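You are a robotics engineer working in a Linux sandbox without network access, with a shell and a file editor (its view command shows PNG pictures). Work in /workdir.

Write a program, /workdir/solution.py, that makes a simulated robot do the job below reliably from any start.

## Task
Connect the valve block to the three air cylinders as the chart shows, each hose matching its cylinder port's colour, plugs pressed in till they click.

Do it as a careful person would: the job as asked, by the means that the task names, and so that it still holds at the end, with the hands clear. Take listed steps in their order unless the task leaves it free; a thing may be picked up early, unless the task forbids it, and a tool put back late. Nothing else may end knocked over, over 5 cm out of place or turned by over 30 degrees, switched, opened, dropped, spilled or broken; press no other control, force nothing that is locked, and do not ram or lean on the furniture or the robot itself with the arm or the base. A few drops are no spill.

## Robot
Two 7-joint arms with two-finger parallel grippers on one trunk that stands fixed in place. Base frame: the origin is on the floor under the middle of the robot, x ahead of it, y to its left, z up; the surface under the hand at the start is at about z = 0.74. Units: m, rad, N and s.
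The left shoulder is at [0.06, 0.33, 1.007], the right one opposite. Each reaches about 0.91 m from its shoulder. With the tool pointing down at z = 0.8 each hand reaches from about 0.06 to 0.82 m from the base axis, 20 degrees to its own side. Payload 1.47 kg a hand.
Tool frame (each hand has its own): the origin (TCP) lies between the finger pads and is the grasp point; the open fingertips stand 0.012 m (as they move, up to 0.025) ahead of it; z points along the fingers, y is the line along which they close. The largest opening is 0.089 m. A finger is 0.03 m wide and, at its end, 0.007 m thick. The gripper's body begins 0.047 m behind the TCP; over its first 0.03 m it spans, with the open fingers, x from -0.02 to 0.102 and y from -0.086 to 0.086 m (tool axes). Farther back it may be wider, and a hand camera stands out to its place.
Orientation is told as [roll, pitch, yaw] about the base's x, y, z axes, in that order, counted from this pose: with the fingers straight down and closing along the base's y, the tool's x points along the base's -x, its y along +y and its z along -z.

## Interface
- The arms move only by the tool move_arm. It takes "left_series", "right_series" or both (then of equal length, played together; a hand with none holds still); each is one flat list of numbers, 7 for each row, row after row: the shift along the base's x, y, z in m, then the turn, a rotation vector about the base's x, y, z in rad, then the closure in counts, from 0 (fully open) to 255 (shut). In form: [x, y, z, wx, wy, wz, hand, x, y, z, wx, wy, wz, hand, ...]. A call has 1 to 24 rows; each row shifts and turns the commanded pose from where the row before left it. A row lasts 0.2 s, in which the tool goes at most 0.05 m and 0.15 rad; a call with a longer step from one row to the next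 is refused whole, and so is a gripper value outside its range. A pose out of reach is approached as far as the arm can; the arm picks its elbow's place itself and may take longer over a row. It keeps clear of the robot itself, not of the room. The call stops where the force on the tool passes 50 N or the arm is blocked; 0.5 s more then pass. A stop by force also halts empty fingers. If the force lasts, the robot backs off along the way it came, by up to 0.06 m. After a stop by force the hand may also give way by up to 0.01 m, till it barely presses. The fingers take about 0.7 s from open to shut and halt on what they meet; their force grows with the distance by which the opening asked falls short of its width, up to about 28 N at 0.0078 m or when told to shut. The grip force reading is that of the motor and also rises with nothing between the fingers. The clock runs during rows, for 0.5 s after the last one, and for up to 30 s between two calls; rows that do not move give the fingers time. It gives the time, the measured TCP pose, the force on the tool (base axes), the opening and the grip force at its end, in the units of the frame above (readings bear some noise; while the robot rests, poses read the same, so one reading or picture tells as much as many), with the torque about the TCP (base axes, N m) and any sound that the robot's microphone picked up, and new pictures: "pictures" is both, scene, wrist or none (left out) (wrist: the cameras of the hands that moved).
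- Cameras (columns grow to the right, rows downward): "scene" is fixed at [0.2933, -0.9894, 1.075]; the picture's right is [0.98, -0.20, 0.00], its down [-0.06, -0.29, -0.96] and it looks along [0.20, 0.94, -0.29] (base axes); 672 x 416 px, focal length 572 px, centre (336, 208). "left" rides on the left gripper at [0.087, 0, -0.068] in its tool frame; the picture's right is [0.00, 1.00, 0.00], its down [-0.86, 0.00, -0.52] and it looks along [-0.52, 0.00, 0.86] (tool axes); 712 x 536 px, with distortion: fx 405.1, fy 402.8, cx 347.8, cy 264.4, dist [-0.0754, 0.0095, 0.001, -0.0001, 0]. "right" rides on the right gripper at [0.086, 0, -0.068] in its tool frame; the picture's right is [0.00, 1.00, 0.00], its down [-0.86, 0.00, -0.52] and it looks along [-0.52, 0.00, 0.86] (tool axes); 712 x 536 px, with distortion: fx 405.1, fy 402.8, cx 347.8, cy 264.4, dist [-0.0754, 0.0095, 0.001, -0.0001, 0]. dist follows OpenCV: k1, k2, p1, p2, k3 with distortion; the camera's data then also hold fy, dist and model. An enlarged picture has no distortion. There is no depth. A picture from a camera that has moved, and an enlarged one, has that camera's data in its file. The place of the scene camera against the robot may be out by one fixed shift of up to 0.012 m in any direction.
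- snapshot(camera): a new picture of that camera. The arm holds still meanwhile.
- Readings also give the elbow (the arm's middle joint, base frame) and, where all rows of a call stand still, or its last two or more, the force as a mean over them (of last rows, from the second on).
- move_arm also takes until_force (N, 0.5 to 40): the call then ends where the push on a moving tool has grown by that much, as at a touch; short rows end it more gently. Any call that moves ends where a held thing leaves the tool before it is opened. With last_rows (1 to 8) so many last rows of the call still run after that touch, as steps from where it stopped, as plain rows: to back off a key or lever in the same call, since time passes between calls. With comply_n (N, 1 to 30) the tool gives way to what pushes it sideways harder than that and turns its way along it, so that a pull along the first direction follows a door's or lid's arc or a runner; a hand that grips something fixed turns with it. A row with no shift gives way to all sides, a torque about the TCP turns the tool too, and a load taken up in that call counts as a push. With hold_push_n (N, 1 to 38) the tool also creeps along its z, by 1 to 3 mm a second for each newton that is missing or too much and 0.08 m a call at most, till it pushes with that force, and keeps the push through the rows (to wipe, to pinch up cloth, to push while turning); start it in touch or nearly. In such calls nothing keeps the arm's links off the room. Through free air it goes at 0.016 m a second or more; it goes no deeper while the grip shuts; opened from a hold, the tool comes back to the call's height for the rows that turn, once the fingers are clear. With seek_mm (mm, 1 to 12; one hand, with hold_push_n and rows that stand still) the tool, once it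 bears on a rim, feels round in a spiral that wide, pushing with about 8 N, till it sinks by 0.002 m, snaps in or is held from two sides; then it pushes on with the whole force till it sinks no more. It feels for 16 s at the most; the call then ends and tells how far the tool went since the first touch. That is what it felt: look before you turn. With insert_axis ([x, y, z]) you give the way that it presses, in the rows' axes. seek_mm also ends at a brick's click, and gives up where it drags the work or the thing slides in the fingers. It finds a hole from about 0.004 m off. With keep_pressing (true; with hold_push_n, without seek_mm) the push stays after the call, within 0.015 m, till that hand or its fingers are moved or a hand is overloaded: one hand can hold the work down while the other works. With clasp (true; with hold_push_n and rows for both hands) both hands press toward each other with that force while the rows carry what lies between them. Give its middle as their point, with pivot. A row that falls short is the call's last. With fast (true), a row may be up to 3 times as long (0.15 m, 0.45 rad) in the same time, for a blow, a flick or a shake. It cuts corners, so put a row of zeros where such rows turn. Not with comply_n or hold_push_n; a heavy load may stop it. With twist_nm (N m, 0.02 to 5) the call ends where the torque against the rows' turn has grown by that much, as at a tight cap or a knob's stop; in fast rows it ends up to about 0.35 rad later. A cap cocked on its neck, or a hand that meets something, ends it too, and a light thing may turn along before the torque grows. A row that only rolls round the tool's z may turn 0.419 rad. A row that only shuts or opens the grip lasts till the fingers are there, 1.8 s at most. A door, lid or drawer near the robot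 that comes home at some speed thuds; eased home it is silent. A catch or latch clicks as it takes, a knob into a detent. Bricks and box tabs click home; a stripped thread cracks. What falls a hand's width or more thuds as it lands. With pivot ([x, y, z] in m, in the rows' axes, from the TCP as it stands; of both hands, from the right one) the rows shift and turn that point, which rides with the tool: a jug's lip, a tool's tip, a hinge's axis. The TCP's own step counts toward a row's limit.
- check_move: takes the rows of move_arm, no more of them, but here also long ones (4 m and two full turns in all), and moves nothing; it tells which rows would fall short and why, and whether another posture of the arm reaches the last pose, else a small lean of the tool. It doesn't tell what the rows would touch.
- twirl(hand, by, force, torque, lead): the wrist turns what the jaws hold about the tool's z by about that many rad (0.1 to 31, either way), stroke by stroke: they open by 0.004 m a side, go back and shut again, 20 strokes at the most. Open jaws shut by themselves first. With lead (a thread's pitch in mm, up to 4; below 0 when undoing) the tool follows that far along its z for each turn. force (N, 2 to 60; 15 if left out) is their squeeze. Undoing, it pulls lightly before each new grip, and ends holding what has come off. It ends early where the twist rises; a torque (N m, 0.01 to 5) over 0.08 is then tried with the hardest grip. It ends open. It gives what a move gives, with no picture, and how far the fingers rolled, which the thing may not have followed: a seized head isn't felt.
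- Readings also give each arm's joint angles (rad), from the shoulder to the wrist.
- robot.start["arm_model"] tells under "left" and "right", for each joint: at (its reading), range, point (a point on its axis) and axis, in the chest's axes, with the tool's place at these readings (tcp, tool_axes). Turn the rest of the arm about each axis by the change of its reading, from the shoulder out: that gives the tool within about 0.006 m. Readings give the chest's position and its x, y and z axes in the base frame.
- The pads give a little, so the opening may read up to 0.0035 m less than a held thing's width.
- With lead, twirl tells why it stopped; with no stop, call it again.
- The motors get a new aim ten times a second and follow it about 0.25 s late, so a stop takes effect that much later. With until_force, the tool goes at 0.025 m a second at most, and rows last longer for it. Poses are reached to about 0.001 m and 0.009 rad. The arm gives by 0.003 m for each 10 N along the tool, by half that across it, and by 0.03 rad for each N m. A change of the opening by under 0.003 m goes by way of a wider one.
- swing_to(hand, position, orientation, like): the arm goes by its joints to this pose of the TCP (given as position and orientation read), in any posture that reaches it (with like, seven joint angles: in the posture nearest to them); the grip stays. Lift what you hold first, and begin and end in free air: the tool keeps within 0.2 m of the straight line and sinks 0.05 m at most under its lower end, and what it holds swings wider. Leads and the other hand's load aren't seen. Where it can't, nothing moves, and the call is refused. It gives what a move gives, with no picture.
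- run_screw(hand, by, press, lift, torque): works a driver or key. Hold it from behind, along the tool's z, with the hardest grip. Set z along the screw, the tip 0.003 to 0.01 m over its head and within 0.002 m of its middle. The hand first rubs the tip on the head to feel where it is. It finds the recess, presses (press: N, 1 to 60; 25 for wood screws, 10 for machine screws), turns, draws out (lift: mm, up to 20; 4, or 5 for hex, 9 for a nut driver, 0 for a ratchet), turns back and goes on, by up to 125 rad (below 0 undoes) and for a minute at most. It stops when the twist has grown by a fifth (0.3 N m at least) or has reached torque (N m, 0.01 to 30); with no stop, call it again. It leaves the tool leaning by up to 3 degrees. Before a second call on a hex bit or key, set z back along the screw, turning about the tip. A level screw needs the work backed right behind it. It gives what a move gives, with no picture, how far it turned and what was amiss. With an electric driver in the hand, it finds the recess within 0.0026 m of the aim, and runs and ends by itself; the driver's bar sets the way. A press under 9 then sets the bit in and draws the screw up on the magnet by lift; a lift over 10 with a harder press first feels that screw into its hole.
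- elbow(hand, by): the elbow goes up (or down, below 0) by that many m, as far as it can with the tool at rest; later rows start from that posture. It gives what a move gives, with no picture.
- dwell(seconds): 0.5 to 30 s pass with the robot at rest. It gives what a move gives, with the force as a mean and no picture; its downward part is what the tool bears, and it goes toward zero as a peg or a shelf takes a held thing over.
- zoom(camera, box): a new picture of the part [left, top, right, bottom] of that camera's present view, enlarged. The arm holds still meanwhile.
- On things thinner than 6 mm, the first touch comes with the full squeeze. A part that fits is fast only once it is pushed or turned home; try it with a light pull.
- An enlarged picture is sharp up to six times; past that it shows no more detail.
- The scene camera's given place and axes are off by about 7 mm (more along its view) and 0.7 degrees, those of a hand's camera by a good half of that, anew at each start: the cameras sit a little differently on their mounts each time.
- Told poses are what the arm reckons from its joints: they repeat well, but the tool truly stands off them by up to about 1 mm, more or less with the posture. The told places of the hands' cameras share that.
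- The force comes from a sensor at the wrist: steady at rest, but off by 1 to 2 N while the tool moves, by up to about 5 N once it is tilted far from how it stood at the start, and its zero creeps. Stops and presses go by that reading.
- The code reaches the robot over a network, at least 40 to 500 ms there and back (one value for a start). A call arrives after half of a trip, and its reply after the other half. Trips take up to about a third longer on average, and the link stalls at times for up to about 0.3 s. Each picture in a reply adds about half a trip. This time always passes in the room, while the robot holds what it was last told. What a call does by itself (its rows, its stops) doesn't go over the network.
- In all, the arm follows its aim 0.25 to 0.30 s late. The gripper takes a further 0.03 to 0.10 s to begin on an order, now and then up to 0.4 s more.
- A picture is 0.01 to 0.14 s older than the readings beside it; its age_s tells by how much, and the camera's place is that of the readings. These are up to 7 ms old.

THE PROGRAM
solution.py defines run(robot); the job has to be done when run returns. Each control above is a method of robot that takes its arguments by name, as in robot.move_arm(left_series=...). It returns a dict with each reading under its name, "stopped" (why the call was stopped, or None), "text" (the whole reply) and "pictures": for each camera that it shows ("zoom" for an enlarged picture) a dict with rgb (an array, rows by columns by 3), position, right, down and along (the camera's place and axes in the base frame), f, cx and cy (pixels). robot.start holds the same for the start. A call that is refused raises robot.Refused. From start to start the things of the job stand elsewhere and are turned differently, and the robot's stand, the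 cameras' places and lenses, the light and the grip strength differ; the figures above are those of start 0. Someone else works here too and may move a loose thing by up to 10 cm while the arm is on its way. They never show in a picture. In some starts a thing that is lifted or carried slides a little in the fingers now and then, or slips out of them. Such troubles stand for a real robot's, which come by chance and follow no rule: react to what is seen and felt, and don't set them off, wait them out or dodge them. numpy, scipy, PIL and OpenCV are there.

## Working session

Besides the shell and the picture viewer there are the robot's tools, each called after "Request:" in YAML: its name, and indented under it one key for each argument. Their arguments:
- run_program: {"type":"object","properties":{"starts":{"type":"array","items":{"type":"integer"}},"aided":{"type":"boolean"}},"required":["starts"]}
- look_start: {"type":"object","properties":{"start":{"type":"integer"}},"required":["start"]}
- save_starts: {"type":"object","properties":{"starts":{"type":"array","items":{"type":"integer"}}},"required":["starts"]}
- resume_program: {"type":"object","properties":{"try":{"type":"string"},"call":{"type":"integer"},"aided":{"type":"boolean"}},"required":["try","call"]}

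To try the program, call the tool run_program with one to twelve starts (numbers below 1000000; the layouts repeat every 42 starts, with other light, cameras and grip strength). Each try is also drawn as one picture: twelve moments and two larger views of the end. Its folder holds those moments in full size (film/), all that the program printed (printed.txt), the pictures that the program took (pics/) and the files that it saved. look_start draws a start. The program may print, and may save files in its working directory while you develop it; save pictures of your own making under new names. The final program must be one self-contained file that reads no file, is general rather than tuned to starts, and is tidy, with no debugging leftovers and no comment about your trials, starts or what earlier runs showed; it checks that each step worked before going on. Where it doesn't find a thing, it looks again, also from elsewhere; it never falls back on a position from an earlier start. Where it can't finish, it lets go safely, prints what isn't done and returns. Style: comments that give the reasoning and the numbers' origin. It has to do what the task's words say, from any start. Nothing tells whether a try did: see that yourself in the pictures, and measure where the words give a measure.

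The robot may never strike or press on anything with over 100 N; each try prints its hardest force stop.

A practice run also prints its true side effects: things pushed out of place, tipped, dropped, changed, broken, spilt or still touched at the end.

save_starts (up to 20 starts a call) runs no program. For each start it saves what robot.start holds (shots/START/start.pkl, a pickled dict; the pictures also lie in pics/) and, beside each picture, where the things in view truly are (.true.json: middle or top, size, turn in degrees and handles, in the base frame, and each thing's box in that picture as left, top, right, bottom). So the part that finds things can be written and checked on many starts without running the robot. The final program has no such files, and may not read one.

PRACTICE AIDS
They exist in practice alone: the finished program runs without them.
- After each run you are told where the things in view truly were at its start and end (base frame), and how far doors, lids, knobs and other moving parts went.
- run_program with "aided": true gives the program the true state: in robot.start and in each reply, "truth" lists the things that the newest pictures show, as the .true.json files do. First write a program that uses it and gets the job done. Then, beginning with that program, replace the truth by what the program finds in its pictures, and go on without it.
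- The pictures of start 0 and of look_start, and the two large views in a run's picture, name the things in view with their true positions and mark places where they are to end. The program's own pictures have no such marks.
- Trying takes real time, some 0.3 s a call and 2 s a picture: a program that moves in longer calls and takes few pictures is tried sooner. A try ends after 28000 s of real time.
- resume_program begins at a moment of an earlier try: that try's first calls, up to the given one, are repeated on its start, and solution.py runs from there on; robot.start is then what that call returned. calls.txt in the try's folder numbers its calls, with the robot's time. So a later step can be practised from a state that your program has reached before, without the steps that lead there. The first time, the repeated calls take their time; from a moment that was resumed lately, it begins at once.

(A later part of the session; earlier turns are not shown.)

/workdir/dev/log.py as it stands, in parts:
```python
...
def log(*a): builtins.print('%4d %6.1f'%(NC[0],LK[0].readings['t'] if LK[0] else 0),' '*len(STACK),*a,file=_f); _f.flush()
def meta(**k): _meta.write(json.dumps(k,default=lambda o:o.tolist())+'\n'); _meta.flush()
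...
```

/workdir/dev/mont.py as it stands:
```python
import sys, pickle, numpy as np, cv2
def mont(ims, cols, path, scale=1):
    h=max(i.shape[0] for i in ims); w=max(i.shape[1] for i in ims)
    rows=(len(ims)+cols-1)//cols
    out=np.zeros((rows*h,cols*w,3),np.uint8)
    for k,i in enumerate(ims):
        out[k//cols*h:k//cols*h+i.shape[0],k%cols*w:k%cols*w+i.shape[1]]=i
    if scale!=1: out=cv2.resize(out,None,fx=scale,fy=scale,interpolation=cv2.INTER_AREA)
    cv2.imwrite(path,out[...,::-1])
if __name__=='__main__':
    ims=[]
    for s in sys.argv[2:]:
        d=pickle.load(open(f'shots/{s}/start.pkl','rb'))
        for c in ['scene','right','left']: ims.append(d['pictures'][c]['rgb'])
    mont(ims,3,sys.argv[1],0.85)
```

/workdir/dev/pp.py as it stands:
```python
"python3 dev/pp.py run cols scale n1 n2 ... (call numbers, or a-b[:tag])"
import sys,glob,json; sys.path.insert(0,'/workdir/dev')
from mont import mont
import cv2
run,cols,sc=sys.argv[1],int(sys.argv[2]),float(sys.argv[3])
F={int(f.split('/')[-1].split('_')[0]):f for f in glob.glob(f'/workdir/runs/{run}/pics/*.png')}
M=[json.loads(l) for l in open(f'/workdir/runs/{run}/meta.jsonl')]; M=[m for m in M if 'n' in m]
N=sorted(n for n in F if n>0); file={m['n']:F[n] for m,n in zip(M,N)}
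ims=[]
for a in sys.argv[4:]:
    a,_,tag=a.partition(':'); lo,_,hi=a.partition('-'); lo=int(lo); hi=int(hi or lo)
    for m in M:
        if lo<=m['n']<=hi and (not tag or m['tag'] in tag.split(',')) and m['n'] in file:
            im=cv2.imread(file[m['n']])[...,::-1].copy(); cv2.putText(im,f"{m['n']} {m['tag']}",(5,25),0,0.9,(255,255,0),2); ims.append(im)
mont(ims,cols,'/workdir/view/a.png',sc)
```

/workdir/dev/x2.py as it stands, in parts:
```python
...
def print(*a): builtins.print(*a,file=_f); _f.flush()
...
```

View /workdir/runs/017_start0/film.png

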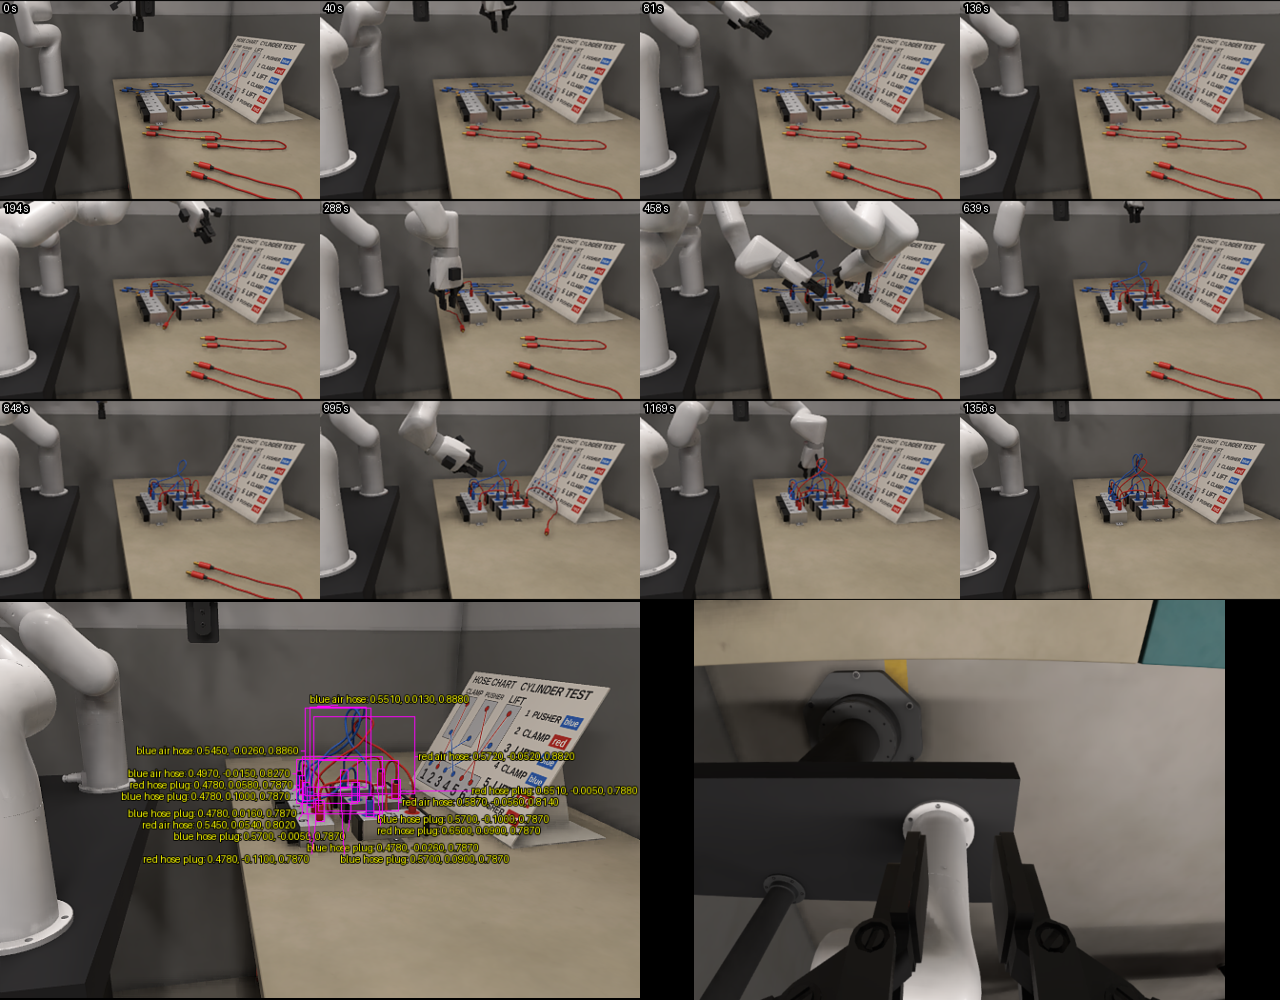

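```bash
cd /workdir/runs; cat > /workdir/dev/lg.sh <<'E'
#!/bin/bash
# brief log: lg.sh RUN [width] [from-call] [to-call]
sed -e "s/it sank and bears again, or is held from two sides; the com//" /workdir/runs/$1/log.txt | awk -v a=${3:-41} -v b=${4:-99999} '!($1+0>0) || ($1>=a && $1<=b)' | grep -v -e "hose m=" -e "watch misfit" -e "shut w" -e " held " -e let_go -e refit -e furnish -e rises -e " seat (" -e "snap'" | sed -e 's/array//g' -e 's/swing_to was refused: it found no way there; nothing moved//' -e 's/  */ /g' -e "s/'//g" -e 's/, (\[.*\]))$/)/' | cut -c1-${2:-170}
E
/workdir/dev/lg.sh 017_start3 150
```

```text
 53 75.9 look blue
 67 100.3 connect (6, (valve, 1))
 67 100.3 take_plug (right, < [ 0.496 -0.223 0.747] [-0.92 -0.4 -0. ] 0.65>, angle 56)
 77 124.9 press_in ((valve, 1), 10)
 80 131.4 measured d [2.7 0. 1.2] dpitch -0.6 err [-0.1 0.1 0.2] tilt 1/0
 87 141.5 look red
 100 160.7 connect (1, (red, 0))
 100 160.7 take_plug (right, < [ 0.566 -0.187 0.751] [-0.57 -0.79 -0.23] 0.64>, angle 56)
 108 179.7 press_in ((red, 0), 40)
 111 188.9 measured d [3.4 0. 1.8] dpitch -3.7 err [-0.2 1.5 0.8] tilt 3/3
 118 201.8 connect (6, (valve, 2))
 118 201.8 take_plug (left, < [0.569 0.294 0.747] [-1. 0.03 -0. ] 0.52>, angle 56)
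 127 218.8 press_in ((valve, 2), 10)
 130 226.3 measured d [ 1.2 -0. 0.3] dpitch -0.4 err [0.3 0.1 0.6] tilt 1/0
 137 237.0 look blue
 150 254.6 connect (1, (blue, 2))
 150 254.6 take_plug (left, < [0.595 0.276 0.75 ] [-0.3 0.92 -0.23] 0.64>, angle 56)
 158 276.5 press_in ((blue, 2), -40)
 161 285.7 measured d [ 1.5 0. -1.3] dpitch -5.1 err [-0. -0.9 1.1] tilt 4/5
 168 297.7 look red
 182 320.7 connect (4, (valve, 5))
 182 320.7 take_plug (right, < [ 0.585 -0.282 0.747] [-0.96 0.28 -0. ] 0.61>, angle 56)
 190 342.4 REFUSED right [ 0.26 -0.03 0.06 2.47 0.24 0.18 0.08] [ 0.74 0.32 -0.03 2.69 0.58 -0.86 -0.07]
 192 346.1 press_in ((valve, 5), 10)
 195 352.9 measured d [1.9 0. 1.5] dpitch 7.5 err [-3.1 0.1 -0.4] tilt 2/7
 197 354.2 measured d [-0.9 0. 0.1] dpitch -9.1 err [-0.7 1. -0.6] tilt 9/9
 199 355.6 measured d [0.8 0. 0.1] dpitch 0.4 err [-0.6 0.9 -0.1] tilt 1/0
 206 366.5 look red
 221 391.2 connect (1, (red, 1))
 221 391.2 take_plug (right, < [ 0.563 -0.316 0.749] [-0.46 -0.88 -0.07] 0.70>, angle 56)
 229 410.4 press_in ((red, 1), 90)
 234 423.0 measured d [ 3.1 0. -0. ] dpitch -0.4 err [-0.3 0.5 1.2] tilt 2/0
 241 435.9 look blue
 243 441.5 POSTURE [ 0.54 0.32 0.09 2.09 0.7 -0.3 0.6 ] [ 0.18 -0.43 0.01 2.41 -0.01 0.46 0.19]
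 243 441.5 STOP swing_to stopped (left hand): the arm was blocked; the commanded pose is now the measured one [heard: pop] [-0.8, 2.0, -0.5]
 253 453.2 connect (1, (blue, 2))
 253 453.2 take_plug (left, < [0.694 0.081 0.788] [ 0.33 0.94 -0.02] 0.97>, angle 56)
 260 468.5 TROUBLE the fingers did not close on the barrel
 261 470.7 look blue
 274 487.5 connect (1, (blue, 2))
 274 487.5 take_plug (left, < [0.696 0.084 0.789] [ 0.41 0.91 -0.06] 0.93>, angle 56)
 276 501.5 TROUBLE the plug is no longer where it was
 276 501.5 look blue
 278 506.6 STOP swing_to stopped (left hand): the arm was blocked; the commanded pose is now the measured one [heard: pop] [-0.3, 0.9, 0.9]
 286 518.3 connect (1, (blue, 2))
 286 518.3 take_plug (left, < [0.678 0.095 0.79 ] [0.23 0.95 0.19] 1.27>, angle 56)
 296 542.8 press_in ((blue, 2), -40)
 298 553.4 TROUBLE the plug did not get over its port
 299 554.6 look blue
 326 600.0 shift (blue, None, 0.08)
 328 613.6 TROUBLE the hose is no longer where it was
 328 613.6 look blue
 355 666.0 shift (blue, None, 0.08)
 359 684.3 TROUBLE the hose is no longer where it was
 359 684.3 look blue
 388 734.1 shift (blue, None, 0.08)
 390 748.6 TROUBLE the hose is no longer where it was
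 390 748.6 look blue
 414 794.1 shift (blue, None, 0.08)
 418 814.6 TROUBLE the hose is no longer where it was
 418 814.6 look blue
 449 878.5 shift (blue, None, 0.08)
 451 896.5 TROUBLE the hose is no longer where it was
 451 896.5 look blue
 481 956.0 shift (blue, None, 0.08)
 484 975.7 TROUBLE the hose is no longer where it was
 484 975.7 look blue
 509 1023.3 shift (blue, None, 0.08)
 511 1040.2 TROUBLE the hose is no longer where it was
 511 1040.2 look blue
 536 1087.0 connect (1, (blue, 2))
 536 1087.0 shift (blue, < [ 0.657 -0.035 0.769] [-0.23 0.02 -0.97] 1.15>, 0.03)
 544 1113.8 lay_down (left)
 546 1117.5 TROUBLE the left arm was stopped on its way
 547 1119.9 STOP move_arm stopped in row 3 (left hand): the force on the tool changed by as much as was asked; the commanded pose now lies on the rows
 548 1121.9 look blue
 572 1167.7 shift (blue, None, 0.08)
 580 1195.4 lay_down (left)
 580 1195.4 TROUBLE the hose slipped out of the fingers
 581 1196.5 look blue
 605 1242.1 shift (blue, None, 0.08)
 608 1260.1 TROUBLE the hose is no longer where it was
 608 1260.1 ENOUGH real 1815 s
```

```bash
cd /workdir; python3 dev/pp.py 017_start3 4 0.5 160-260:scene,measure; sed -n '236,246p' runs/017_start3/calls.txt; python3 - <<'E'
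import json,numpy as np
for l in open('/workdir/runs/017_start3/meta.jsonl'):
    m=json.loads(l)
    if 'swing' in m and 226<m.get('call',0)<246: print(m['call'],m['tag'],m['swing']['hand'],np.round(m['swing']['position'],3),np.round(m['swing']['like'],2))
E
```

```text
236 429.1 s move_arm
237 429.2 s zoom
238 430.2 s move_arm
239 431.2 s move_arm
240 435.9 s move_arm
241 436.0 s zoom
242 438.9 s swing_to
243 441.5 s swing_to
244 444.4 s swing_to
245 444.5 s snapshot
246 446.0 s swing_to
228 connect right [ 0.634 -0.232  0.877] [ 0.02  0.72  0.08  1.26  0.2   1.46 -1.3 ]
229 connect right [ 0.751 -0.141  0.891] [-0.11  1.01  0.22  1.01  0.84  1.26 -1.89]
231 measure left [0.371 0.273 1.131] [ 0.09 -0.75 -0.03  2.29  0.17  1.35  0.06]
232 measure left [0.544 0.032 0.961] [ 0.85  0.23  0.    2.4   0.88 -0.67  1.15]
233 measure left [ 0.604 -0.017  0.893] [ 0.81  0.77  0.17  1.65  1.48 -0.9   0.72]
242 look right [ 0.3   -0.361  1.101] [-0.11 -0.79 -0.01  2.31 -0.01  1.63 -0.12]
243 look left [0.539 0.238 1.092] [ 0.18 -0.43  0.01  2.41 -0.01  0.46  0.19]
244 look left [0.45  0.058 1.058] [ 0.74 -0.33  0.12  2.38 -1.08  0.83  2.  ]
```

View /workdir/view/a.png

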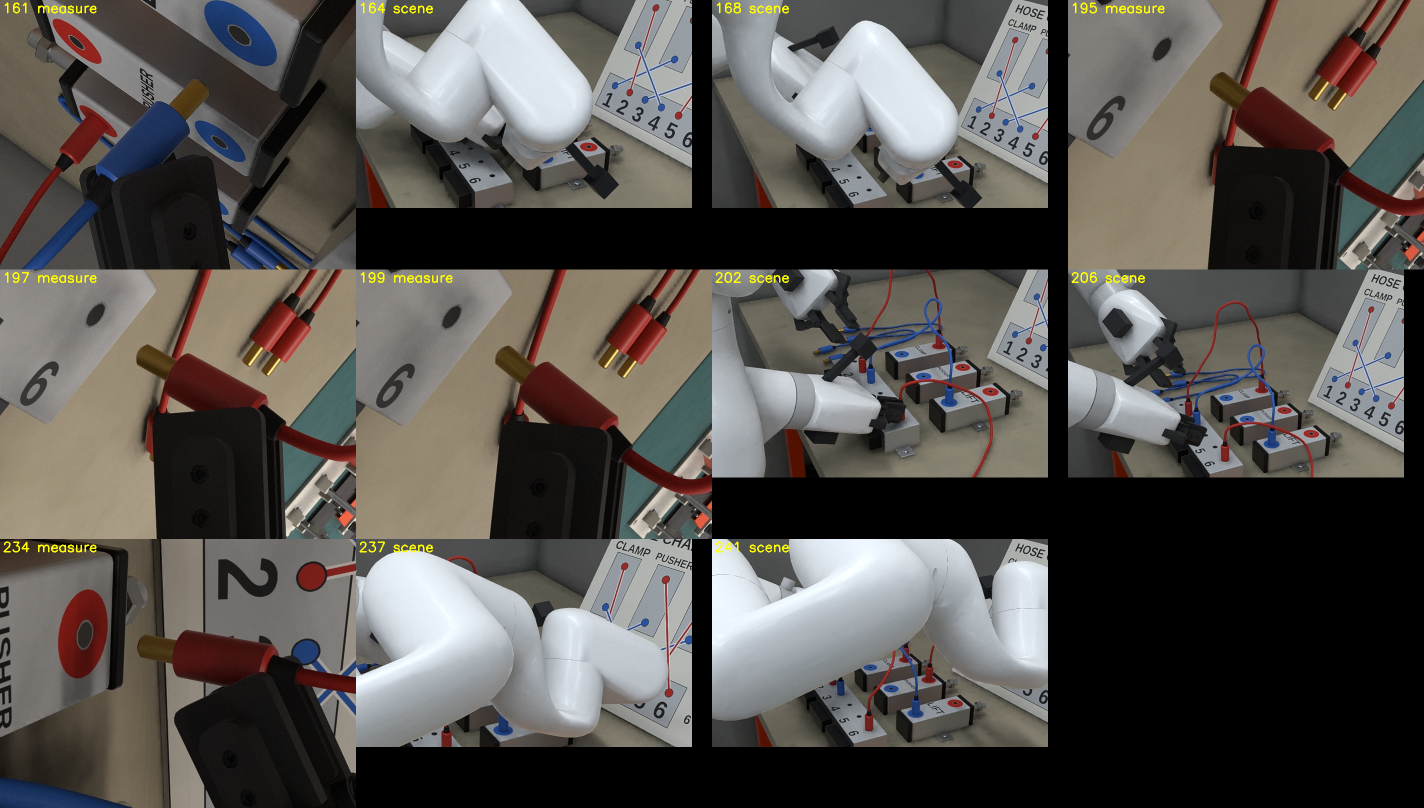

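```bash
cd /workdir; dev/lg.sh 017_start5 140 | grep -v -e " look " -e measured -e " connect "; echo; dev/lg.sh 017_start9 140 | grep -v -e " look " -e measured -e " connect "
```

```text
 65 125.4 take_plug (right, < [ 0.47 -0.148 0.747] [-0.96 -0.29 0. ] 0.53>, angle 56)
 74 153.0 press_in ((valve, 1), 20)
 97 200.8 take_plug (right, < [ 0.502 -0.155 0.75 ] [-0.58 -0.8 -0.18] 0.64>, angle 56)
 105 224.5 press_in ((red, 0), 40)
 110 242.9 lay_down (right)
 115 253.6 laid [ 0.4487 -0.1332 0.8208]
 116 253.6 TROUBLE the plug has slid too far in the fingers
 129 276.2 take_plug (right, < [ 0.446 -0.143 0.752] [-0.18 -0.93 -0.32] 0.69>, angle 56)
 137 298.3 press_in ((red, 0), 40)
 147 324.5 take_plug (left, < [0.459 0.255 0.747] [-0.95 0.31 -0. ] 0.73>, angle 56)
 155 344.4 press_in ((valve, 2), 10)
 178 387.3 take_plug (left, < [0.476 0.289 0.749] [-0.64 0.75 -0.17] 0.80>, angle 56)
 188 412.6 press_in ((blue, 2), -40)
 214 469.5 take_plug (right, < [ 0.464 -0.263 0.747] [-0.88 0.48 -0. ] 0.75>, angle 56)
 221 491.3 REFUSED right [ 0.49 -0.19 0.01 2.47 0.21 0.59 0.52] [ 1.01 0.33 -0.03 2.67 0.87 -0.88 -0.12]
 221 491.3 REFUSED right [ 0.49 -0.19 0.01 2.47 0.21 0.59 0.52] [ 0.59 0.07 0.13 2.49 1.06 -0.08 -0.34]
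 222 494.7 REFUSED right [ 0.61 0.05 0.07 2.66 0.22 -0.2 0.48] [ 1.01 0.33 -0.03 2.67 0.87 -0.88 -0.12]
 224 498.1 press_in ((valve, 5), 10)
 249 544.3 take_plug (right, < [ 0.479 -0.239 0.747] [-0.77 -0.64 -0. ] 0.68>, angle 56)
 257 567.8 press_in ((red, 1), 90)
 263 590.7 lay_down (right)
 268 601.7 laid [ 0.6856 -0.2097 0.8214]
 269 601.7 TROUBLE the plug has slid too far in the fingers
 282 623.8 take_plug (right, < [ 0.691 -0.224 0.75 ] [ 0.66 -0.71 -0.26] 0.61>, angle 56)
 289 646.8 TROUBLE the hose slipped out of the fingers
 302 667.7 take_plug (right, < [ 0.692 -0.224 0.751] [ 0.66 -0.7 -0.28] 0.59>, angle 56)
 310 692.8 press_in ((red, 1), 80)
 336 749.0 take_plug (left, < [0.629 0.36 0.747] [-1. 0.04 -0. ] 0.55>, angle 62)
 346 781.6 POSTURE [ 0.68 -0.01 -0.25 2.76 0.4 -0.46 -0.12] [ 0.42 -0.01 0. 2.76 0.38 -0.45 -0.11]
 347 783.5 press_in ((valve, 0), -10)
 370 825.0 take_plug (left, < [0.584 0.382 0.752] [-0.15 0.95 -0.29] 1.14>, angle 56)
 376 845.8 TROUBLE the fingers did not close on the barrel
 389 869.4 shift (blue, < [0.58 0.383 0.747] [-0.28 0.96 0. ] 0.97>, 0.03)
 395 892.9 lay_down (left)
 395 892.9 TROUBLE the hose slipped out of the fingers
 408 914.9 take_plug (left, < [0.579 0.383 0.751] [-0.21 0.95 -0.24] 1.02>, angle 56)
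 416 940.3 TROUBLE the left arm was stopped on its way
 431 962.7 shift (blue, < [0.588 0.357 0.747] [-0.13 0.99 -0. ] 0.70>, 0.2)
 439 997.4 lay_down (left)
 439 997.4 TROUBLE the hose slipped out of the fingers
 452 1018.0 take_plug (left, < [0.49 0.246 0.747] [-0.86 0.52 -0. ] 0.67>, angle 68)
 460 1043.1 press_in ((blue, 1), -90)
 496 1129.1 take_plug (right, < [ 0.549 -0.371 0.747] [-1. -0. -0.] 0.59>, angle 56)
 503 1157.3 press_in ((red, 2), 70)
 515 1191.5 lay_down (right)
 519 1201.9 laid [ 0.5332 -0.3106 0.8207]
 520 1201.9 TROUBLE the plug has slid too far in the fingers
 551 1268.3 take_plug (right, < [ 0.52 -0.317 0.75 ] [-0.46 -0.85 -0.26] 0.61>, angle 56)
 559 1296.6 press_in ((red, 2), 70)
 567 1323.1 lay_down (right)
 573 1335.9 laid [ 0.4967 -0.2443 0.821 ]
 574 1335.9 TROUBLE the plug has slid too far in the fingers
 602 1398.9 take_plug (right, < [ 0.481 -0.25 0.751] [-0.62 -0.72 -0.3 ] 0.62>, angle 56)
 611 1430.6 press_in ((red, 2), 70)
 617 1455.2 seek [ch: [0.0022, -0.0037, -0.0161]] [] [0.2, -0.5, 4.4] 
 624 1471.7 lay_down (right)
 628 1482.5 laid [ 0.5392 -0.2293 0.8209]
 629 1482.5 TROUBLE the plug has slid too far in the fingers
 653 1538.6 take_plug (right, < [ 0.521 -0.223 0.751] [-0.92 -0.27 -0.28] 0.59>, angle 56)
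 660 1565.8 press_in ((red, 2), 70)
 666 1585.1 seek [uch: [0.0001, -0.0003, -0.008]] [] [0.9, -1.8, 3.0] 
 678 1607.9 lay_down (right)
 682 1618.4 laid [ 0.5432 -0.1805 0.8212]
 683 1618.4 TROUBLE the plug did not click in
 710 1669.9 take_plug (right, < [ 0.524 -0.186 0.751] [-0.95 -0.14 -0.28] 0.61>, angle 56)
 717 1692.9 press_in ((red, 2), 70)
 725 1714.2 seek [ touch: [0.0005, 0.0, -0.0078]] [] [0.6, -1.3, 3.0] 
 729 1723.2 REFUSED left [ 0.95 0.78 0.19 1.67 1.55 -1.06 0.93] [ 0.55 -0.21 -0.04 2.03 0.5 0.41 0.68]
 732 1731.5 lay_down (right)
 736 1741.9 laid [ 0.5881 -0.2441 0.8216]
 737 1741.9 TROUBLE the plug has slid too far in the fingers
 764 1800.6 take_plug (right, < [ 0.578 -0.25 0.747] [-1. 0.03 -0. ] 0.53>, angle 56)
 772 1831.2 press_in ((red, 2), 70)
 778 1851.1 seek [ch: [0.0005, -0.0006, -0.0096]] [] [0.1, -1.8, 2.8] 
 791 1876.0 seek [ouch: [0.0022, 0.007, -0.0104]] [] [0.5, -1.4, 2.9] 
 804 1919.0 seek [ch: [0.0009, -0.0037, -0.0002]] [] [1.6, 1.8, 9.6] 
 809 1931.8 lay_down (right)
 813 1942.0 laid [ 0.5322 -0.319 0.8221]
 814 1942.0 TROUBLE the plug did not click in
 814 1942.0 ENOUGH real 2705 s

 41 70.9 [-3.8 1.1 0.9 1.3 -7.4 -2.9 -1.8 1. -0.7 -0.4 0.1 -0.1 0.1]
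 41 70.9 [ 4.1 1. 0.9 0.6 -3.9 -7.3 -1. 2.7 0.7 -1.8 0.6 -1.6 -0.6]
 41 70.9 [(red, (valve, 1), (red, 0)), (blue, (valve, 2), (blue, 2)), (red, (valve, 5), (red, 1)), (blue, (valve, 0), (blue, 1)), (red, (red
 67 114.7 take_plug (right, < [ 0.652 -0.134 0.747] [-0.98 0.21 -0. ] 0.51>, angle 68)
 77 143.6 press_in ((valve, 1), 10)
 101 185.4 shift (red, < [ 0.687 -0.189 0.75 ] [-0.11 -0.97 -0.23] 0.55>, 0.2)
 107 211.7 lay_down (right)
 111 229.5 laid [ 0.7213 -0.1739 0.8202]
 124 246.6 take_plug (right, < [ 0.628 -0.139 0.753] [-0.36 -0.85 -0.38] 0.60>, angle 56)
 132 268.4 press_in ((red, 0), 40)
 137 283.6 seek [uch: [0.0008, 0.0006, -0.0094]] [] [-1.4, -2.9, 1.6] 
 142 294.5 lay_down (right)
 147 304.3 laid [ 0.5032 -0.1265 0.8208]
 148 304.3 TROUBLE the plug has slid too far in the fingers
 160 322.6 take_plug (right, < [ 0.452 -0.099 0.751] [-0.76 -0.59 -0.28] 0.72>, angle 56)
 169 344.8 press_in ((red, 0), 40)
 179 368.3 take_plug (left, < [0.504 0.243 0.747] [-0.82 0.57 -0. ] 0.66>, angle 62)
 187 382.6 REFUSED left [ 0.27 0.53 0.01 1.73 -0.16 1.35 -0.26] [ 0.94 0.32 -0.07 2.22 -1.53 0.96 2.45]
 189 388.3 press_in ((valve, 2), 20)
 212 427.1 take_plug (left, < [0.511 0.274 0.75 ] [-0.25 0.95 -0.21] 0.81>, angle 56)
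 219 447.2 REFUSED left [ 0.26 -0.14 -0. 2.57 -0.09 0.32 -0.72] [ 0.31 0.39 0.06 2.39 -0.45 -0.64 0.16]
 221 450.8 press_in ((blue, 2), -40)
 226 468.6 lay_down (left)
 232 480.7 laid [0.5363 0.3039 0.8211]
 233 480.7 TROUBLE the plug has slid too far in the fingers
 245 497.7 take_plug (left, < [0.617 0.253 0.752] [ 0.18 0.94 -0.29] 0.88>, angle 56)
 249 513.1 STOP move_arm stopped in row 4 (left hand): the force on the tool changed by as much as was asked; the commanded pose now lies on
 249 513.1 TROUBLE the fingers met something on their way down
 264 537.9 take_plug (left, < [0.621 0.253 0.748] [ 0.17 0.98 -0.13] 0.73>, angle 62)
 272 561.7 press_in ((blue, 2), -20)
 295 607.8 take_plug (right, < [ 0.54 -0.17 0.747] [-1. -0.03 -0. ] 0.49>, angle 56)
 302 629.7 REFUSED right [0.27 0.51 0.01 1.57 0.18 1.41 0.11] [ 0.71 0.08 -0.11 2.53 0.75 -0.26 -0.34]
 303 633.2 REFUSED right [0.41 0.03 0.13 2.33 0.32 0.44 0.12] [ 0.89 0.39 -0.04 2.56 0.77 -0.82 -0.15]
 305 637.2 press_in ((valve, 5), 10)
 329 678.5 take_plug (right, < [ 0.569 -0.167 0.75 ] [-0.61 -0.76 -0.22] 0.58>, angle 62)
 337 701.8 press_in ((red, 1), 90)
 368 764.9 take_plug (left, < [0.61 0.409 0.747] [-0.95 -0.32 -0. ] 0.53>, angle 56)
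 377 794.2 press_in ((valve, 0), -10)
 400 836.0 take_plug (left, < [0.656 0.326 0.749] [-0.13 0.97 -0.2 ] 0.89>, angle 56)
 409 861.3 press_in ((blue, 1), -90)
 432 908.1 take_plug (right, < [ 0.515 -0.275 0.747] [-0.83 -0.55 -0. ] 0.55>, angle 56)
 439 932.5 press_in ((red, 2), 70)
 465 994.9 shift (red, < [ 0.693 -0.176 0.747] [-0.64 -0.77 -0. ] 0.54>, 0.03)
 472 1020.5 lay_down (right)
 476 1030.3 laid [ 0.7512 -0.2312 0.8195]
 489 1050.2 shift (red, < [ 0.74 -0.251 0.747] [-0.23 -0.97 -0. ] 0.51>, 0.03)
 495 1073.8 lay_down (right)
 499 1083.2 laid [ 0.6972 -0.2466 0.817 ]
 512 1101.0 shift (red, < [ 0.72 -0.228 0.747] [-0.4 -0.92 -0. ] 0.59>, 0.03)
 519 1124.5 lay_down (right)
 523 1134.0 laid [ 0.6045 -0.1992 0.8187]
 537 1153.8 take_plug (right, < [ 0.606 -0.206 0.747] [-0.76 -0.66 -0. ] 0.55>, angle 56)
 544 1178.2 press_in ((valve, 4), -10)
 554 1197.6 REFUSED right [ 0.87 0.29 -0.02 2.21 -1.58 0.78 2.33] [-0.11 -0.79 -0.01 2.31 -0.01 1.63 -0.12]
 561 1213.1 POSTURE [-0.63 -1.54 0.04 2.99 0.76 0.98 -0.87] [-0.25 -1.59 -0.2 3.03 0.23 0.79 -0.49]
 568 1222.2 shift (blue, < [0.709 0.225 0.747] [-0.92 -0.4 0. ] 0.75>, 0.03)
 576 1248.3 lay_down (left)
 580 1258.1 laid [0.6539 0.3512 0.818 ]
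 609 1318.3 take_plug (left, < [0.638 0.247 0.747] [-0.71 -0.7 -0. ] 0.95>, angle 56)
 617 1348.5 press_in ((blue, 0), -60)
 623 1365.8 seek [ch: [0.0005, -0.0001, -0.0081]] [] [-1.6, 0.7, 0.6] m
 628 1378.1 lay_down (left)
 632 1387.7 laid [0.5918 0.4688 0.8218]
 633 1387.7 TROUBLE the plug has slid too far in the fingers
 645 1406.3 take_plug (left, < [0.764 0.343 0.748] [ 0.97 -0.23 -0.08] 0.62>, angle 56)
 652 1430.9 REFUSED left [-0.07 0.66 0.08 1.77 0.66 0.18 2.23] [-0.19 0.26 0.07 2.18 1.41 0.87 -2.26]
 654 1438.7 press_in ((blue, 0), -60)
 677 1488.1 take_plug (left, < [0.671 0.324 0.747] [-0.83 0.55 -0. ] 0.62>, angle 68)
 684 1512.2 REFUSED left [ 0.24 0.23 0.05 2.07 0.02 0.94 -0.39] [ 1.26 0.28 0.04 2.34 1.5 -0.8 -0.53]
 687 1518.5 press_in ((valve, 3), 0)
 746 1641.5 check_seats 
 759 1673.6 END real 2274 s
```

```bash
cd /workdir; dev/lg.sh 017_start15 140 | grep -v -e " look " -e measured -e " connect "; echo; dev/lg.sh 017_start21 140 | grep -v -e " look " -e measured -e " connect "
```

```text
 71 114.7 take_plug (right, < [ 0.501 -0.201 0.747] [-0.97 -0.24 -0. ] 0.53>, angle 56)
 80 136.7 REFUSED right [ 0.77 0.23 -0.03 2.18 0.19 0.09 0.27] [ 1.07 0.58 0. 2.12 1.23 -0.76 -0.5 ]
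 82 140.0 press_in ((valve, 1), 10)
 107 185.9 take_plug (right, < [ 0.544 -0.172 0.758] [-0.45 -0.7 -0.55] 0.66>, angle 56)
 115 206.3 press_in ((red, 0), 40)
 120 223.3 lay_down (right)
 125 233.4 laid [ 0.4776 -0.2073 0.8215]
 126 233.4 TROUBLE the plug has slid too far in the fingers
 138 250.1 take_plug (right, < [ 0.48 -0.217 0.751] [-0.35 -0.89 -0.3 ] 0.66>, angle 56)
 146 271.1 press_in ((red, 0), 40)
 151 288.8 lay_down (right)
 156 298.7 laid [ 0.4871 -0.199 0.8218]
 157 298.7 TROUBLE the plug has slid too far in the fingers
 170 318.3 take_plug (right, < [ 0.489 -0.208 0.751] [-0.29 -0.91 -0.3 ] 0.76>, angle 56)
 178 337.8 press_in ((red, 0), 40)
 183 355.2 lay_down (right)
 188 365.4 laid [ 0.5438 -0.2187 0.8208]
 189 365.4 TROUBLE the plug has slid too far in the fingers
 201 380.6 take_plug (right, < [ 0.55 -0.227 0.748] [-0.34 -0.93 -0.11] 0.63>, angle 56)
 207 394.4 TROUBLE the fingers did not close on the barrel
 220 413.9 take_plug (right, < [ 0.55 -0.226 0.747] [-0.34 -0.94 -0. ] 0.62>, angle 68)
 229 436.7 press_in ((red, 0), 10)
 234 454.4 lay_down (right)
 239 464.1 laid [ 0.4882 -0.1674 0.8213]
 240 464.1 TROUBLE the plug has slid too far in the fingers
 252 479.2 take_plug (right, < [ 0.476 -0.152 0.755] [-0.83 -0.36 -0.44] 0.67>, angle 56)
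 260 497.3 press_in ((red, 0), 40)
 265 514.4 lay_down (right)
 270 524.4 laid [ 0.5288 -0.187 0.8215]
 271 524.4 TROUBLE the plug has slid too far in the fingers
 283 540.9 take_plug (right, < [ 0.529 -0.194 0.747] [ 0.2 -0.98 0. ] 0.62>, angle 56)
 291 561.5 press_in ((red, 0), 40)
 301 585.0 take_plug (left, < [0.672 0.387 0.747] [-0.88 0.48 -0. ] 0.72>, angle 68)
 310 603.0 press_in ((valve, 2), 20)
 340 655.0 shift (blue, < [0.666 0.276 0.75 ] [ 0.3 0.92 -0.25] 0.80>, 0.03)
 345 676.4 TROUBLE the fingers met something on their way down
 358 694.9 take_plug (left, < [0.666 0.276 0.751] [ 0.29 0.91 -0.3 ] 0.83>, angle 56)
 366 718.1 press_in ((blue, 2), -20)
 390 761.3 take_plug (right, < [ 0.644 -0.167 0.747] [-0.99 0.14 -0. ] 0.44>, angle 68)
 399 784.3 press_in ((valve, 5), 10)
 404 802.5 seek [uch: [0.0005, -0.0053, -0.014]] [] [-0.2, 0.2, 0.9] 
 407 807.1 TROUBLE the plug did not get over its port
 422 831.0 shift (red, < [ 0.635 -0.247 0.747] [-0.59 -0.81 -0. ] 0.52>, 0.2)
 428 854.2 lay_down (right)
 428 854.2 TROUBLE there is no place to lay the hose down
 429 861.4 STOP move_arm stopped in row 8 (right hand): the force on the tool changed by as much as was asked; the commanded pose now lies o
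 443 884.6 take_plug (right, < [ 0.603 -0.2 0.749] [-0.9 0.39 0.16] 0.58>, angle 62)
 452 910.7 TROUBLE the right arm was stopped on its way
 478 962.5 shift (red, < [ 0.654 -0.184 0.755] [-0.26 -0.87 -0.43] 0.50>, 0.2)
 485 991.4 lay_down (right)
 485 991.4 TROUBLE the hose slipped out of the fingers
 506 1026.5 shift (red, < [ 0.654 -0.184 0.754] [-0.27 -0.87 -0.4 ] 0.57>, 0.2)
 513 1058.0 lay_down (right)
 517 1077.1 laid [ 0.739 -0.5091 0.8178]
 531 1096.2 take_plug (right, < [ 0.58 -0.316 0.747] [-0.9 -0.44 -0. ] 0.60>, angle 56)
 540 1118.5 press_in ((valve, 5), 10)
 563 1156.6 take_plug (right, < [ 0.603 -0.355 0.749] [-0.29 -0.94 -0.15] 0.65>, angle 56)
 571 1178.1 press_in ((red, 1), 90)
 594 1218.4 take_plug (left, < [0.559 0.244 0.747] [-0.89 0.46 -0. ] 0.62>, angle 56)
 603 1243.5 press_in ((valve, 0), -10)
 627 1281.9 take_plug (left, < [0.543 0.299 0.751] [-0.36 0.89 -0.28] 0.74>, angle 56)
 634 1304.3 press_in ((blue, 1), -80)
 643 1326.7 seek [uch: [0.0001, 0.0024, -0.0111]] [] [0.7, 2.6, -1.1] m
 654 1342.7 seek [uch: [0.0006, 0.0026, -0.0078]] [] [0.6, 2.9, -0.5] m
 665 1363.5 seek [t touch: [0.0, 0.0027, -0.008]] [] [0.0, 3.1, 0.0] m
 672 1378.7 lay_down (left)
 677 1388.3 laid [0.6607 0.3075 0.8212]
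 678 1388.3 TROUBLE the plug has slid too far in the fingers
 697 1418.7 take_plug (left, < [0.627 0.279 0.751] [ 0.47 0.83 -0.3 ] 0.70>, angle 56)
 705 1440.0 press_in ((blue, 1), -20)
 712 1459.9 lay_down (left)
 714 1463.9 STOP swing_to stopped (left hand): the force on the tool passed its limit at 50 N (the readings are from after the stop); the co
 714 1463.9 TROUBLE the left arm was stopped on its way
 715 1466.1 STOP move_arm stopped in row 2 (left hand): the force on the tool changed by as much as was asked; the commanded pose now lies o
 716 1467.8 ENOUGH real 2226 s

 43 81.6 [ 0.9 -1.5 2.7 1. -7. -4. 0.9 2.9 0.2 -2. -0.5 -0.7 0.3]
 43 81.6 [ 2.6 0.8 -6.2 -7.7 0.4 0.9 -1.6 6.7 -0.4 -3.2 0.1 1.2 0.2]
 43 81.6 [(red, (valve, 1), (red, 0)), (blue, (valve, 2), (blue, 2)), (red, (valve, 5), (red, 1)), (blue, (valve, 0), (blue, 1)), (red, (red
 74 157.1 take_plug (right, < [ 0.649 -0.311 0.747] [-1. -0.03 0. ] 0.49>, angle 68)
 84 186.6 press_in ((valve, 1), 10)
 107 232.6 take_plug (right, < [ 0.807 -0.233 0.755] [ 0.45 -0.76 -0.46] 0.71>, angle 56)
 116 262.4 press_in ((red, 0), 40)
 126 289.6 shift (blue, < [0.65 0.059 0.747] [-1. -0.05 -0. ] 0.59>, 0.03)
 135 310.7 lay_down (left)
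 139 322.5 laid [0.5726 0.2886 0.8198]
 152 341.9 take_plug (left, < [0.636 0.107 0.752] [-0.43 -0.84 -0.32] 0.75>, angle 56)
 160 367.3 press_in ((valve, 2), 20)
 199 452.9 shift (blue, < [0.558 0.181 0.75 ] [-0.26 0.94 -0.21] 0.72>, 0.03)
 206 479.8 lay_down (left)
 210 491.2 laid [0.5778 0.1703 0.8178]
 223 510.9 take_plug (left, < [0.568 0.213 0.747] [-0.22 0.98 -0. ] 0.91>, angle 56)
 231 534.3 press_in ((blue, 2), -40)
 255 589.0 take_plug (right, < [ 0.528 -0.374 0.748] [-1. -0.07 -0.06] 0.66>, angle 56)
 262 613.4 REFUSED right [-0.08 -0.03 -0. 2.57 0.13 0.41 -0.35] [ 0.31 0.25 -0.01 2.86 0.13 -0.95 -0. ]
 264 618.0 press_in ((valve, 5), 10)
 287 666.3 take_plug (right, < [ 0.524 -0.429 0.747] [-0.62 -0.78 -0. ] 0.78>, angle 56)
 295 692.3 press_in ((red, 1), 20)
 300 722.7 seek [ch: [-0.0015, -0.001, -0.0043]] [] [-0.9, 0.7, 8.6] 
 305 735.3 lay_down (right)
 307 740.4 POSTURE [ 0.05 0.26 -0.04 2.14 -0.48 0.71 -0.97] [ 0.04 0.36 -0.04 2.01 -0.71 0.97 -0.99]
 307 740.4 TROUBLE the right arm was stopped on its way
 320 764.4 shift (red, < [ 0.624 -0.209 0.763] [-0.65 -0.01 -0.76] 1.47>, 0.03)
 326 788.4 lay_down (right)
 327 791.8 POSTURE [ 0.17 0.92 0. 0.9 -0.26 1.54 0.55] [ 0.18 0.52 -0.14 1.75 -0.89 0.58 -0.04]
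 327 791.8 STOP swing_to stopped (right hand): the force on the tool passed its limit at 56 N (the readings are from after the stop); the co
 327 791.8 TROUBLE the right arm was stopped on its way
 328 795.1 STOP move_arm stopped in row 4 (right hand): the force on the tool changed by as much as was asked; the commanded pose now lies o
 356 868.2 shift (red, None, 0.08)
 362 891.9 STOP move_arm stopped in row 2 (right hand): the force on the tool changed by as much as was asked; the commanded pose now lies o
 362 891.9 lay_down (right)
 363 894.9 POSTURE [ 0.28 0.66 -0.02 1.41 -0.28 1.55 0.52] [ 0.34 0.61 -0.08 1.54 -0.58 1.59 0.5 ]
 363 894.9 STOP swing_to stopped (right hand): the force on the tool passed its limit at 59 N (the readings are from after the stop); the co
 363 894.9 TROUBLE the right arm was stopped on its way
 388 952.4 shift (red, None, 0.08)
 394 979.3 STOP move_arm stopped in row 4 (right hand): the force on the tool changed by as much as was asked; the commanded pose now lies o
 394 979.3 lay_down (right)
 395 982.6 TROUBLE the right arm was stopped on its way
 396 984.9 STOP move_arm stopped in row 2 (right hand): the force on the tool changed by as much as was asked; the commanded pose now lies o
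 422 1052.5 shift (red, < [ 0.664 -0.239 0.765] [ 0.29 0.43 -0.85] 0.89>, 0.2)
 428 1083.5 lay_down (right)
 428 1083.5 TROUBLE the hose slipped out of the fingers
 442 1118.5 POSTURE [ 0.54 -0.04 -0.27 2.46 -0.93 0.38 1.57] [ 0.25 -0.03 0.02 2.46 -0.92 0.36 1.56]
 453 1149.5 shift (red, None, 0.08)
 460 1182.1 lay_down (right)
 460 1182.1 TROUBLE the hose slipped out of the fingers
 486 1247.2 shift (red, None, 0.08)
 492 1277.9 lay_down (right)
 492 1277.9 TROUBLE the hose slipped out of the fingers
 519 1341.0 shift (red, None, 0.08)
 525 1363.1 STOP move_arm stopped in row 2 (right hand): the force on the tool changed by as much as was asked; the commanded pose now lies 
 525 1363.1 lay_down (right)
 526 1366.4 STOP swing_to [heard: pop] [0.1, 0.6, 0.3]
 530 1378.3 laid [ 0.5394 -0.3782 0.8336]
 550 1424.4 take_plug (right, < [ 0.586 -0.393 0.751] [ 0.85 0.45 -0.27] 0.61>, angle 56)
 556 1447.9 REFUSED right [-0.07 0.25 -0.08 2.25 0.51 0.42 2.07] [ 0.31 0.24 -0.01 2.85 0.13 -0.93 -0.01]
 556 1447.9 REFUSED right [-0.07 0.25 -0.08 2.25 0.51 0.42 2.07] [ 0.03 0.07 -0.1 2.52 0.02 -0.05 1.2 ]
 558 1454.8 press_in ((valve, 5), 10)
 586 1520.5 POSTURE [ 0.24 -0.03 -0.31 1.95 0.46 1.14 -0.07] [-0.07 -0.02 -0. 1.95 0.47 1.14 -0.07]
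 593 1540.3 shift (red, < [ 0.621 -0.222 0.75 ] [-0.68 0.68 -0.27] 0.95>, 0.03)
 599 1572.2 lay_down (right)
 604 1586.6 laid [ 0.5797 -0.3899 0.8363]
 629 1647.8 shift (red, None, 0.08)
 632 1662.7 TROUBLE the hose is no longer where it was
 660 1726.8 shift (red, None, 0.08)
 662 1741.1 TROUBLE the hose is no longer where it was
 690 1808.4 shift (red, None, 0.08)
 692 1823.4 TROUBLE the hose is no longer where it was
 716 1881.0 shift (red, None, 0.08)
 718 1897.5 TROUBLE the hose is no longer where it was
 742 1961.2 shift (red, None, 0.08)
 750 1995.1 lay_down (right)
 750 1995.1 TROUBLE the hose slipped out of the fingers
 776 2060.8 shift (red, None, 0.08)
 780 2080.1 TROUBLE the hose is no longer where it was
 780 2080.1 ENOUGH real 2568 s
```

```bash
cd /workdir; for s in 5 9 15 21; do echo == $s; grep -B5 -e "lay_down" runs/017_start$s/log.txt | grep -A2 -B1 -e measured | grep -e measured -e "watch" | sed 's/  */ /g' | cut -c1-130; done; python3 dev/pp.py 017_start15 4 0.5 115-300:measure 705-712:measure
```

```text
== 5
 108 233.9 watch misfit 1.24 sight [-0.07 -0.98 -0.16] 0.25
 108 233.9 measured d [ 4.2 0. -0.8] dpitch -2.2 err [-0.4 -1.2 1.2] tilt 3/2
 261 580.2 watch misfit 1.24 sight [ 0.82 -0.41 -0.4 ] 0.28
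 261 580.2 measured d [ 3.2 0. -1.2] dpitch 0.1 err [ 0.2 -2.5 -0.4] tilt 0/0
 511 1178.0 watch misfit 1.12 sight [ 0.1 -0.99 -0.05] 0.31
 511 1178.0 measured d [ 1.6 0. -2.7] dpitch -5.0 err [80.2 -1.1 36.9] tilt 0/4
 564 1310.8 watch misfit 1.20 sight [ 0.66 -0.68 -0.32] 0.27
 564 1310.8 measured d [ 3.8 0. -1.4] dpitch -0.5 err [79.9 -0.9 36.5] tilt 0/0
 615 1443.1 watch misfit 1.28 sight [ 0.74 -0.66 -0.13] 0.33
 615 1443.1 measured d [ 3.1 0. -1. ] dpitch -1.6 err [79.9 -0.1 36.7] tilt 0/1
 620 1457.7 watch misfit 1.21 sight [ 0.74 -0.66 -0.13] 0.33
 620 1457.7 measured d [ 0.7 0. -1.9] dpitch -3.1 err [79.7 -1.9 35.4] tilt 0/3
 671 1589.9 measured d [-0.1 0. 0.5] dpitch 17.2 err [78.4 -8.1 32.2] tilt 0/17
 673 1592.4 watch misfit 1.29 sight [ 0.67 -0.64 -0.38] 0.29
 673 1592.4 measured d [-0.7 0. -1.2] dpitch -17.1 err [80.7 5.1 33.6] tilt 0/17
 675 1595.0 watch misfit 1.33 sight [ 0.67 -0.64 -0.38] 0.29
 675 1595.0 measured d [ 0.1 -0. 0.3] dpitch -7.0 err [81.4 1.4 34.7] tilt 0/6
 723 1707.9 measured d [ 0. 0. -0.2] dpitch -0.2 err [80.4 -0.5 34.2] tilt 0/0
 728 1716.7 watch misfit 1.30 sight [ 0.84 -0.43 -0.32] 0.29
 728 1716.7 measured d [-1. 0. -2.3] dpitch -3.5 err [80. -2.5 34.3] tilt 0/3
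 802 1897.6 watch misfit 1.46 sight [ 0.21 -0.98 -0.02] 0.33
 802 1897.6 measured d [0. 0. 0.] dpitch 0.0 BLIND err [80. -0.1 33.7] tilt 0/0
== 9
 135 277.9 watch misfit 1.21 sight [ 0. -1. -0.09] 0.23
 135 277.9 measured d [2.1 0. 0.4] dpitch -0.0 err [-0.7 0.4 0.2] tilt 1/0
 140 285.9 watch misfit 1.27 sight [ 0. -1. -0.09] 0.23
 140 285.9 measured d [-1. 0. -4.] dpitch -7.0 err [-0.5 0.6 1.1] tilt 7/6
 224 460.0 watch misfit 1.15 sight [ 0.25 0.97 -0.03] 0.25
 224 460.0 measured d [-2.2 0. -2. ] dpitch -11.4 err [-0. 2.2 0.1] tilt 11/11
 621 1360.4 watch misfit 1.38 sight [ 0.58 0.71 -0.41] 0.24
 621 1360.4 measured d [ 0.8 0. -0.8] dpitch 5.3 err [-1.4 2.7 0.3] tilt 1/5
 626 1368.0 watch misfit 1.24 sight [ 0.58 0.71 -0.41] 0.24
 626 1368.0 measured d [-1.9 -0. -3.2] dpitch -11.1 err [-0.5 1.6 -1.9] tilt 11/10
== 15
 118 215.2 watch misfit 1.27 sight [-0.08 -0.98 -0.17] 0.25
 118 215.2 measured d [ 4.8 0. -0.2] dpitch -0.6 err [0.4 0.6 1.5] tilt 1/0
 149 280.5 watch misfit 1.30 sight [ 0.02 -0.9 -0.43] 0.23
 149 280.5 measured d [ 4.1 0. -0.3] dpitch -1.0 err [-0.6 0.6 0.9] tilt 2/0
 181 347.1 watch misfit 1.22 sight [ 0.01 -0.99 -0.15] 0.23
 181 347.1 measured d [ 5.1 0. -0.1] dpitch -1.3 err [-0. -0. 0.7] tilt 2/1
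 232 446.1 watch misfit 1.26 sight [-0.3 -0.92 -0.24] 0.24
 232 446.1 measured d [5.3 0. 0.6] dpitch -0.4 err [ 0.2 -0.3 1.6] tilt 1/0
 263 506.3 watch misfit 1.22 sight [ 0.08 -0.92 -0.38] 0.24
 263 506.3 measured d [ 4.9 0. -0.3] dpitch -0.4 err [0.2 0.1 1.1] tilt 1/0
 663 1353.2 watch misfit 1.64 sight [ 0.67 0.65 -0.35] 0.23
 663 1353.2 measured d [0. 0. 0.] dpitch 0.0 BLIND err [ 0.3 -0.7 -1.9] tilt 5/0
 668 1365.6 watch misfit 1.33 sight [ 0.67 0.65 -0.35] 0.24
 668 1365.6 measured d [-2.2 -0. -9.7] dpitch -16.9 err [-0.2 0.4 -0.6] tilt 17/17
 710 1451.5 watch misfit 1.39 sight [ 0.1 0.98 -0.14] 0.29
 710 1451.5 measured d [ 2.9 -0. 0.4] dpitch -0.3 err [-0.2 -1. 0.7] tilt 2/0
== 21
 298 702.2 watch misfit 1.24 sight [-0.23 -0.68 -0.7 ] 0.22
 298 702.2 measured d [ 1.4 0. -0.7] dpitch -2.6 err [-0.1 -3.4 -1.9] tilt 1/2
 303 725.6 watch misfit 1.26 sight [-0.23 -0.68 -0.7 ] 0.22
 303 725.6 measured d [ 3.8 0. -0.4] dpitch 2.3 err [ 0.6 -2.8 -1.5] tilt 5/2
```

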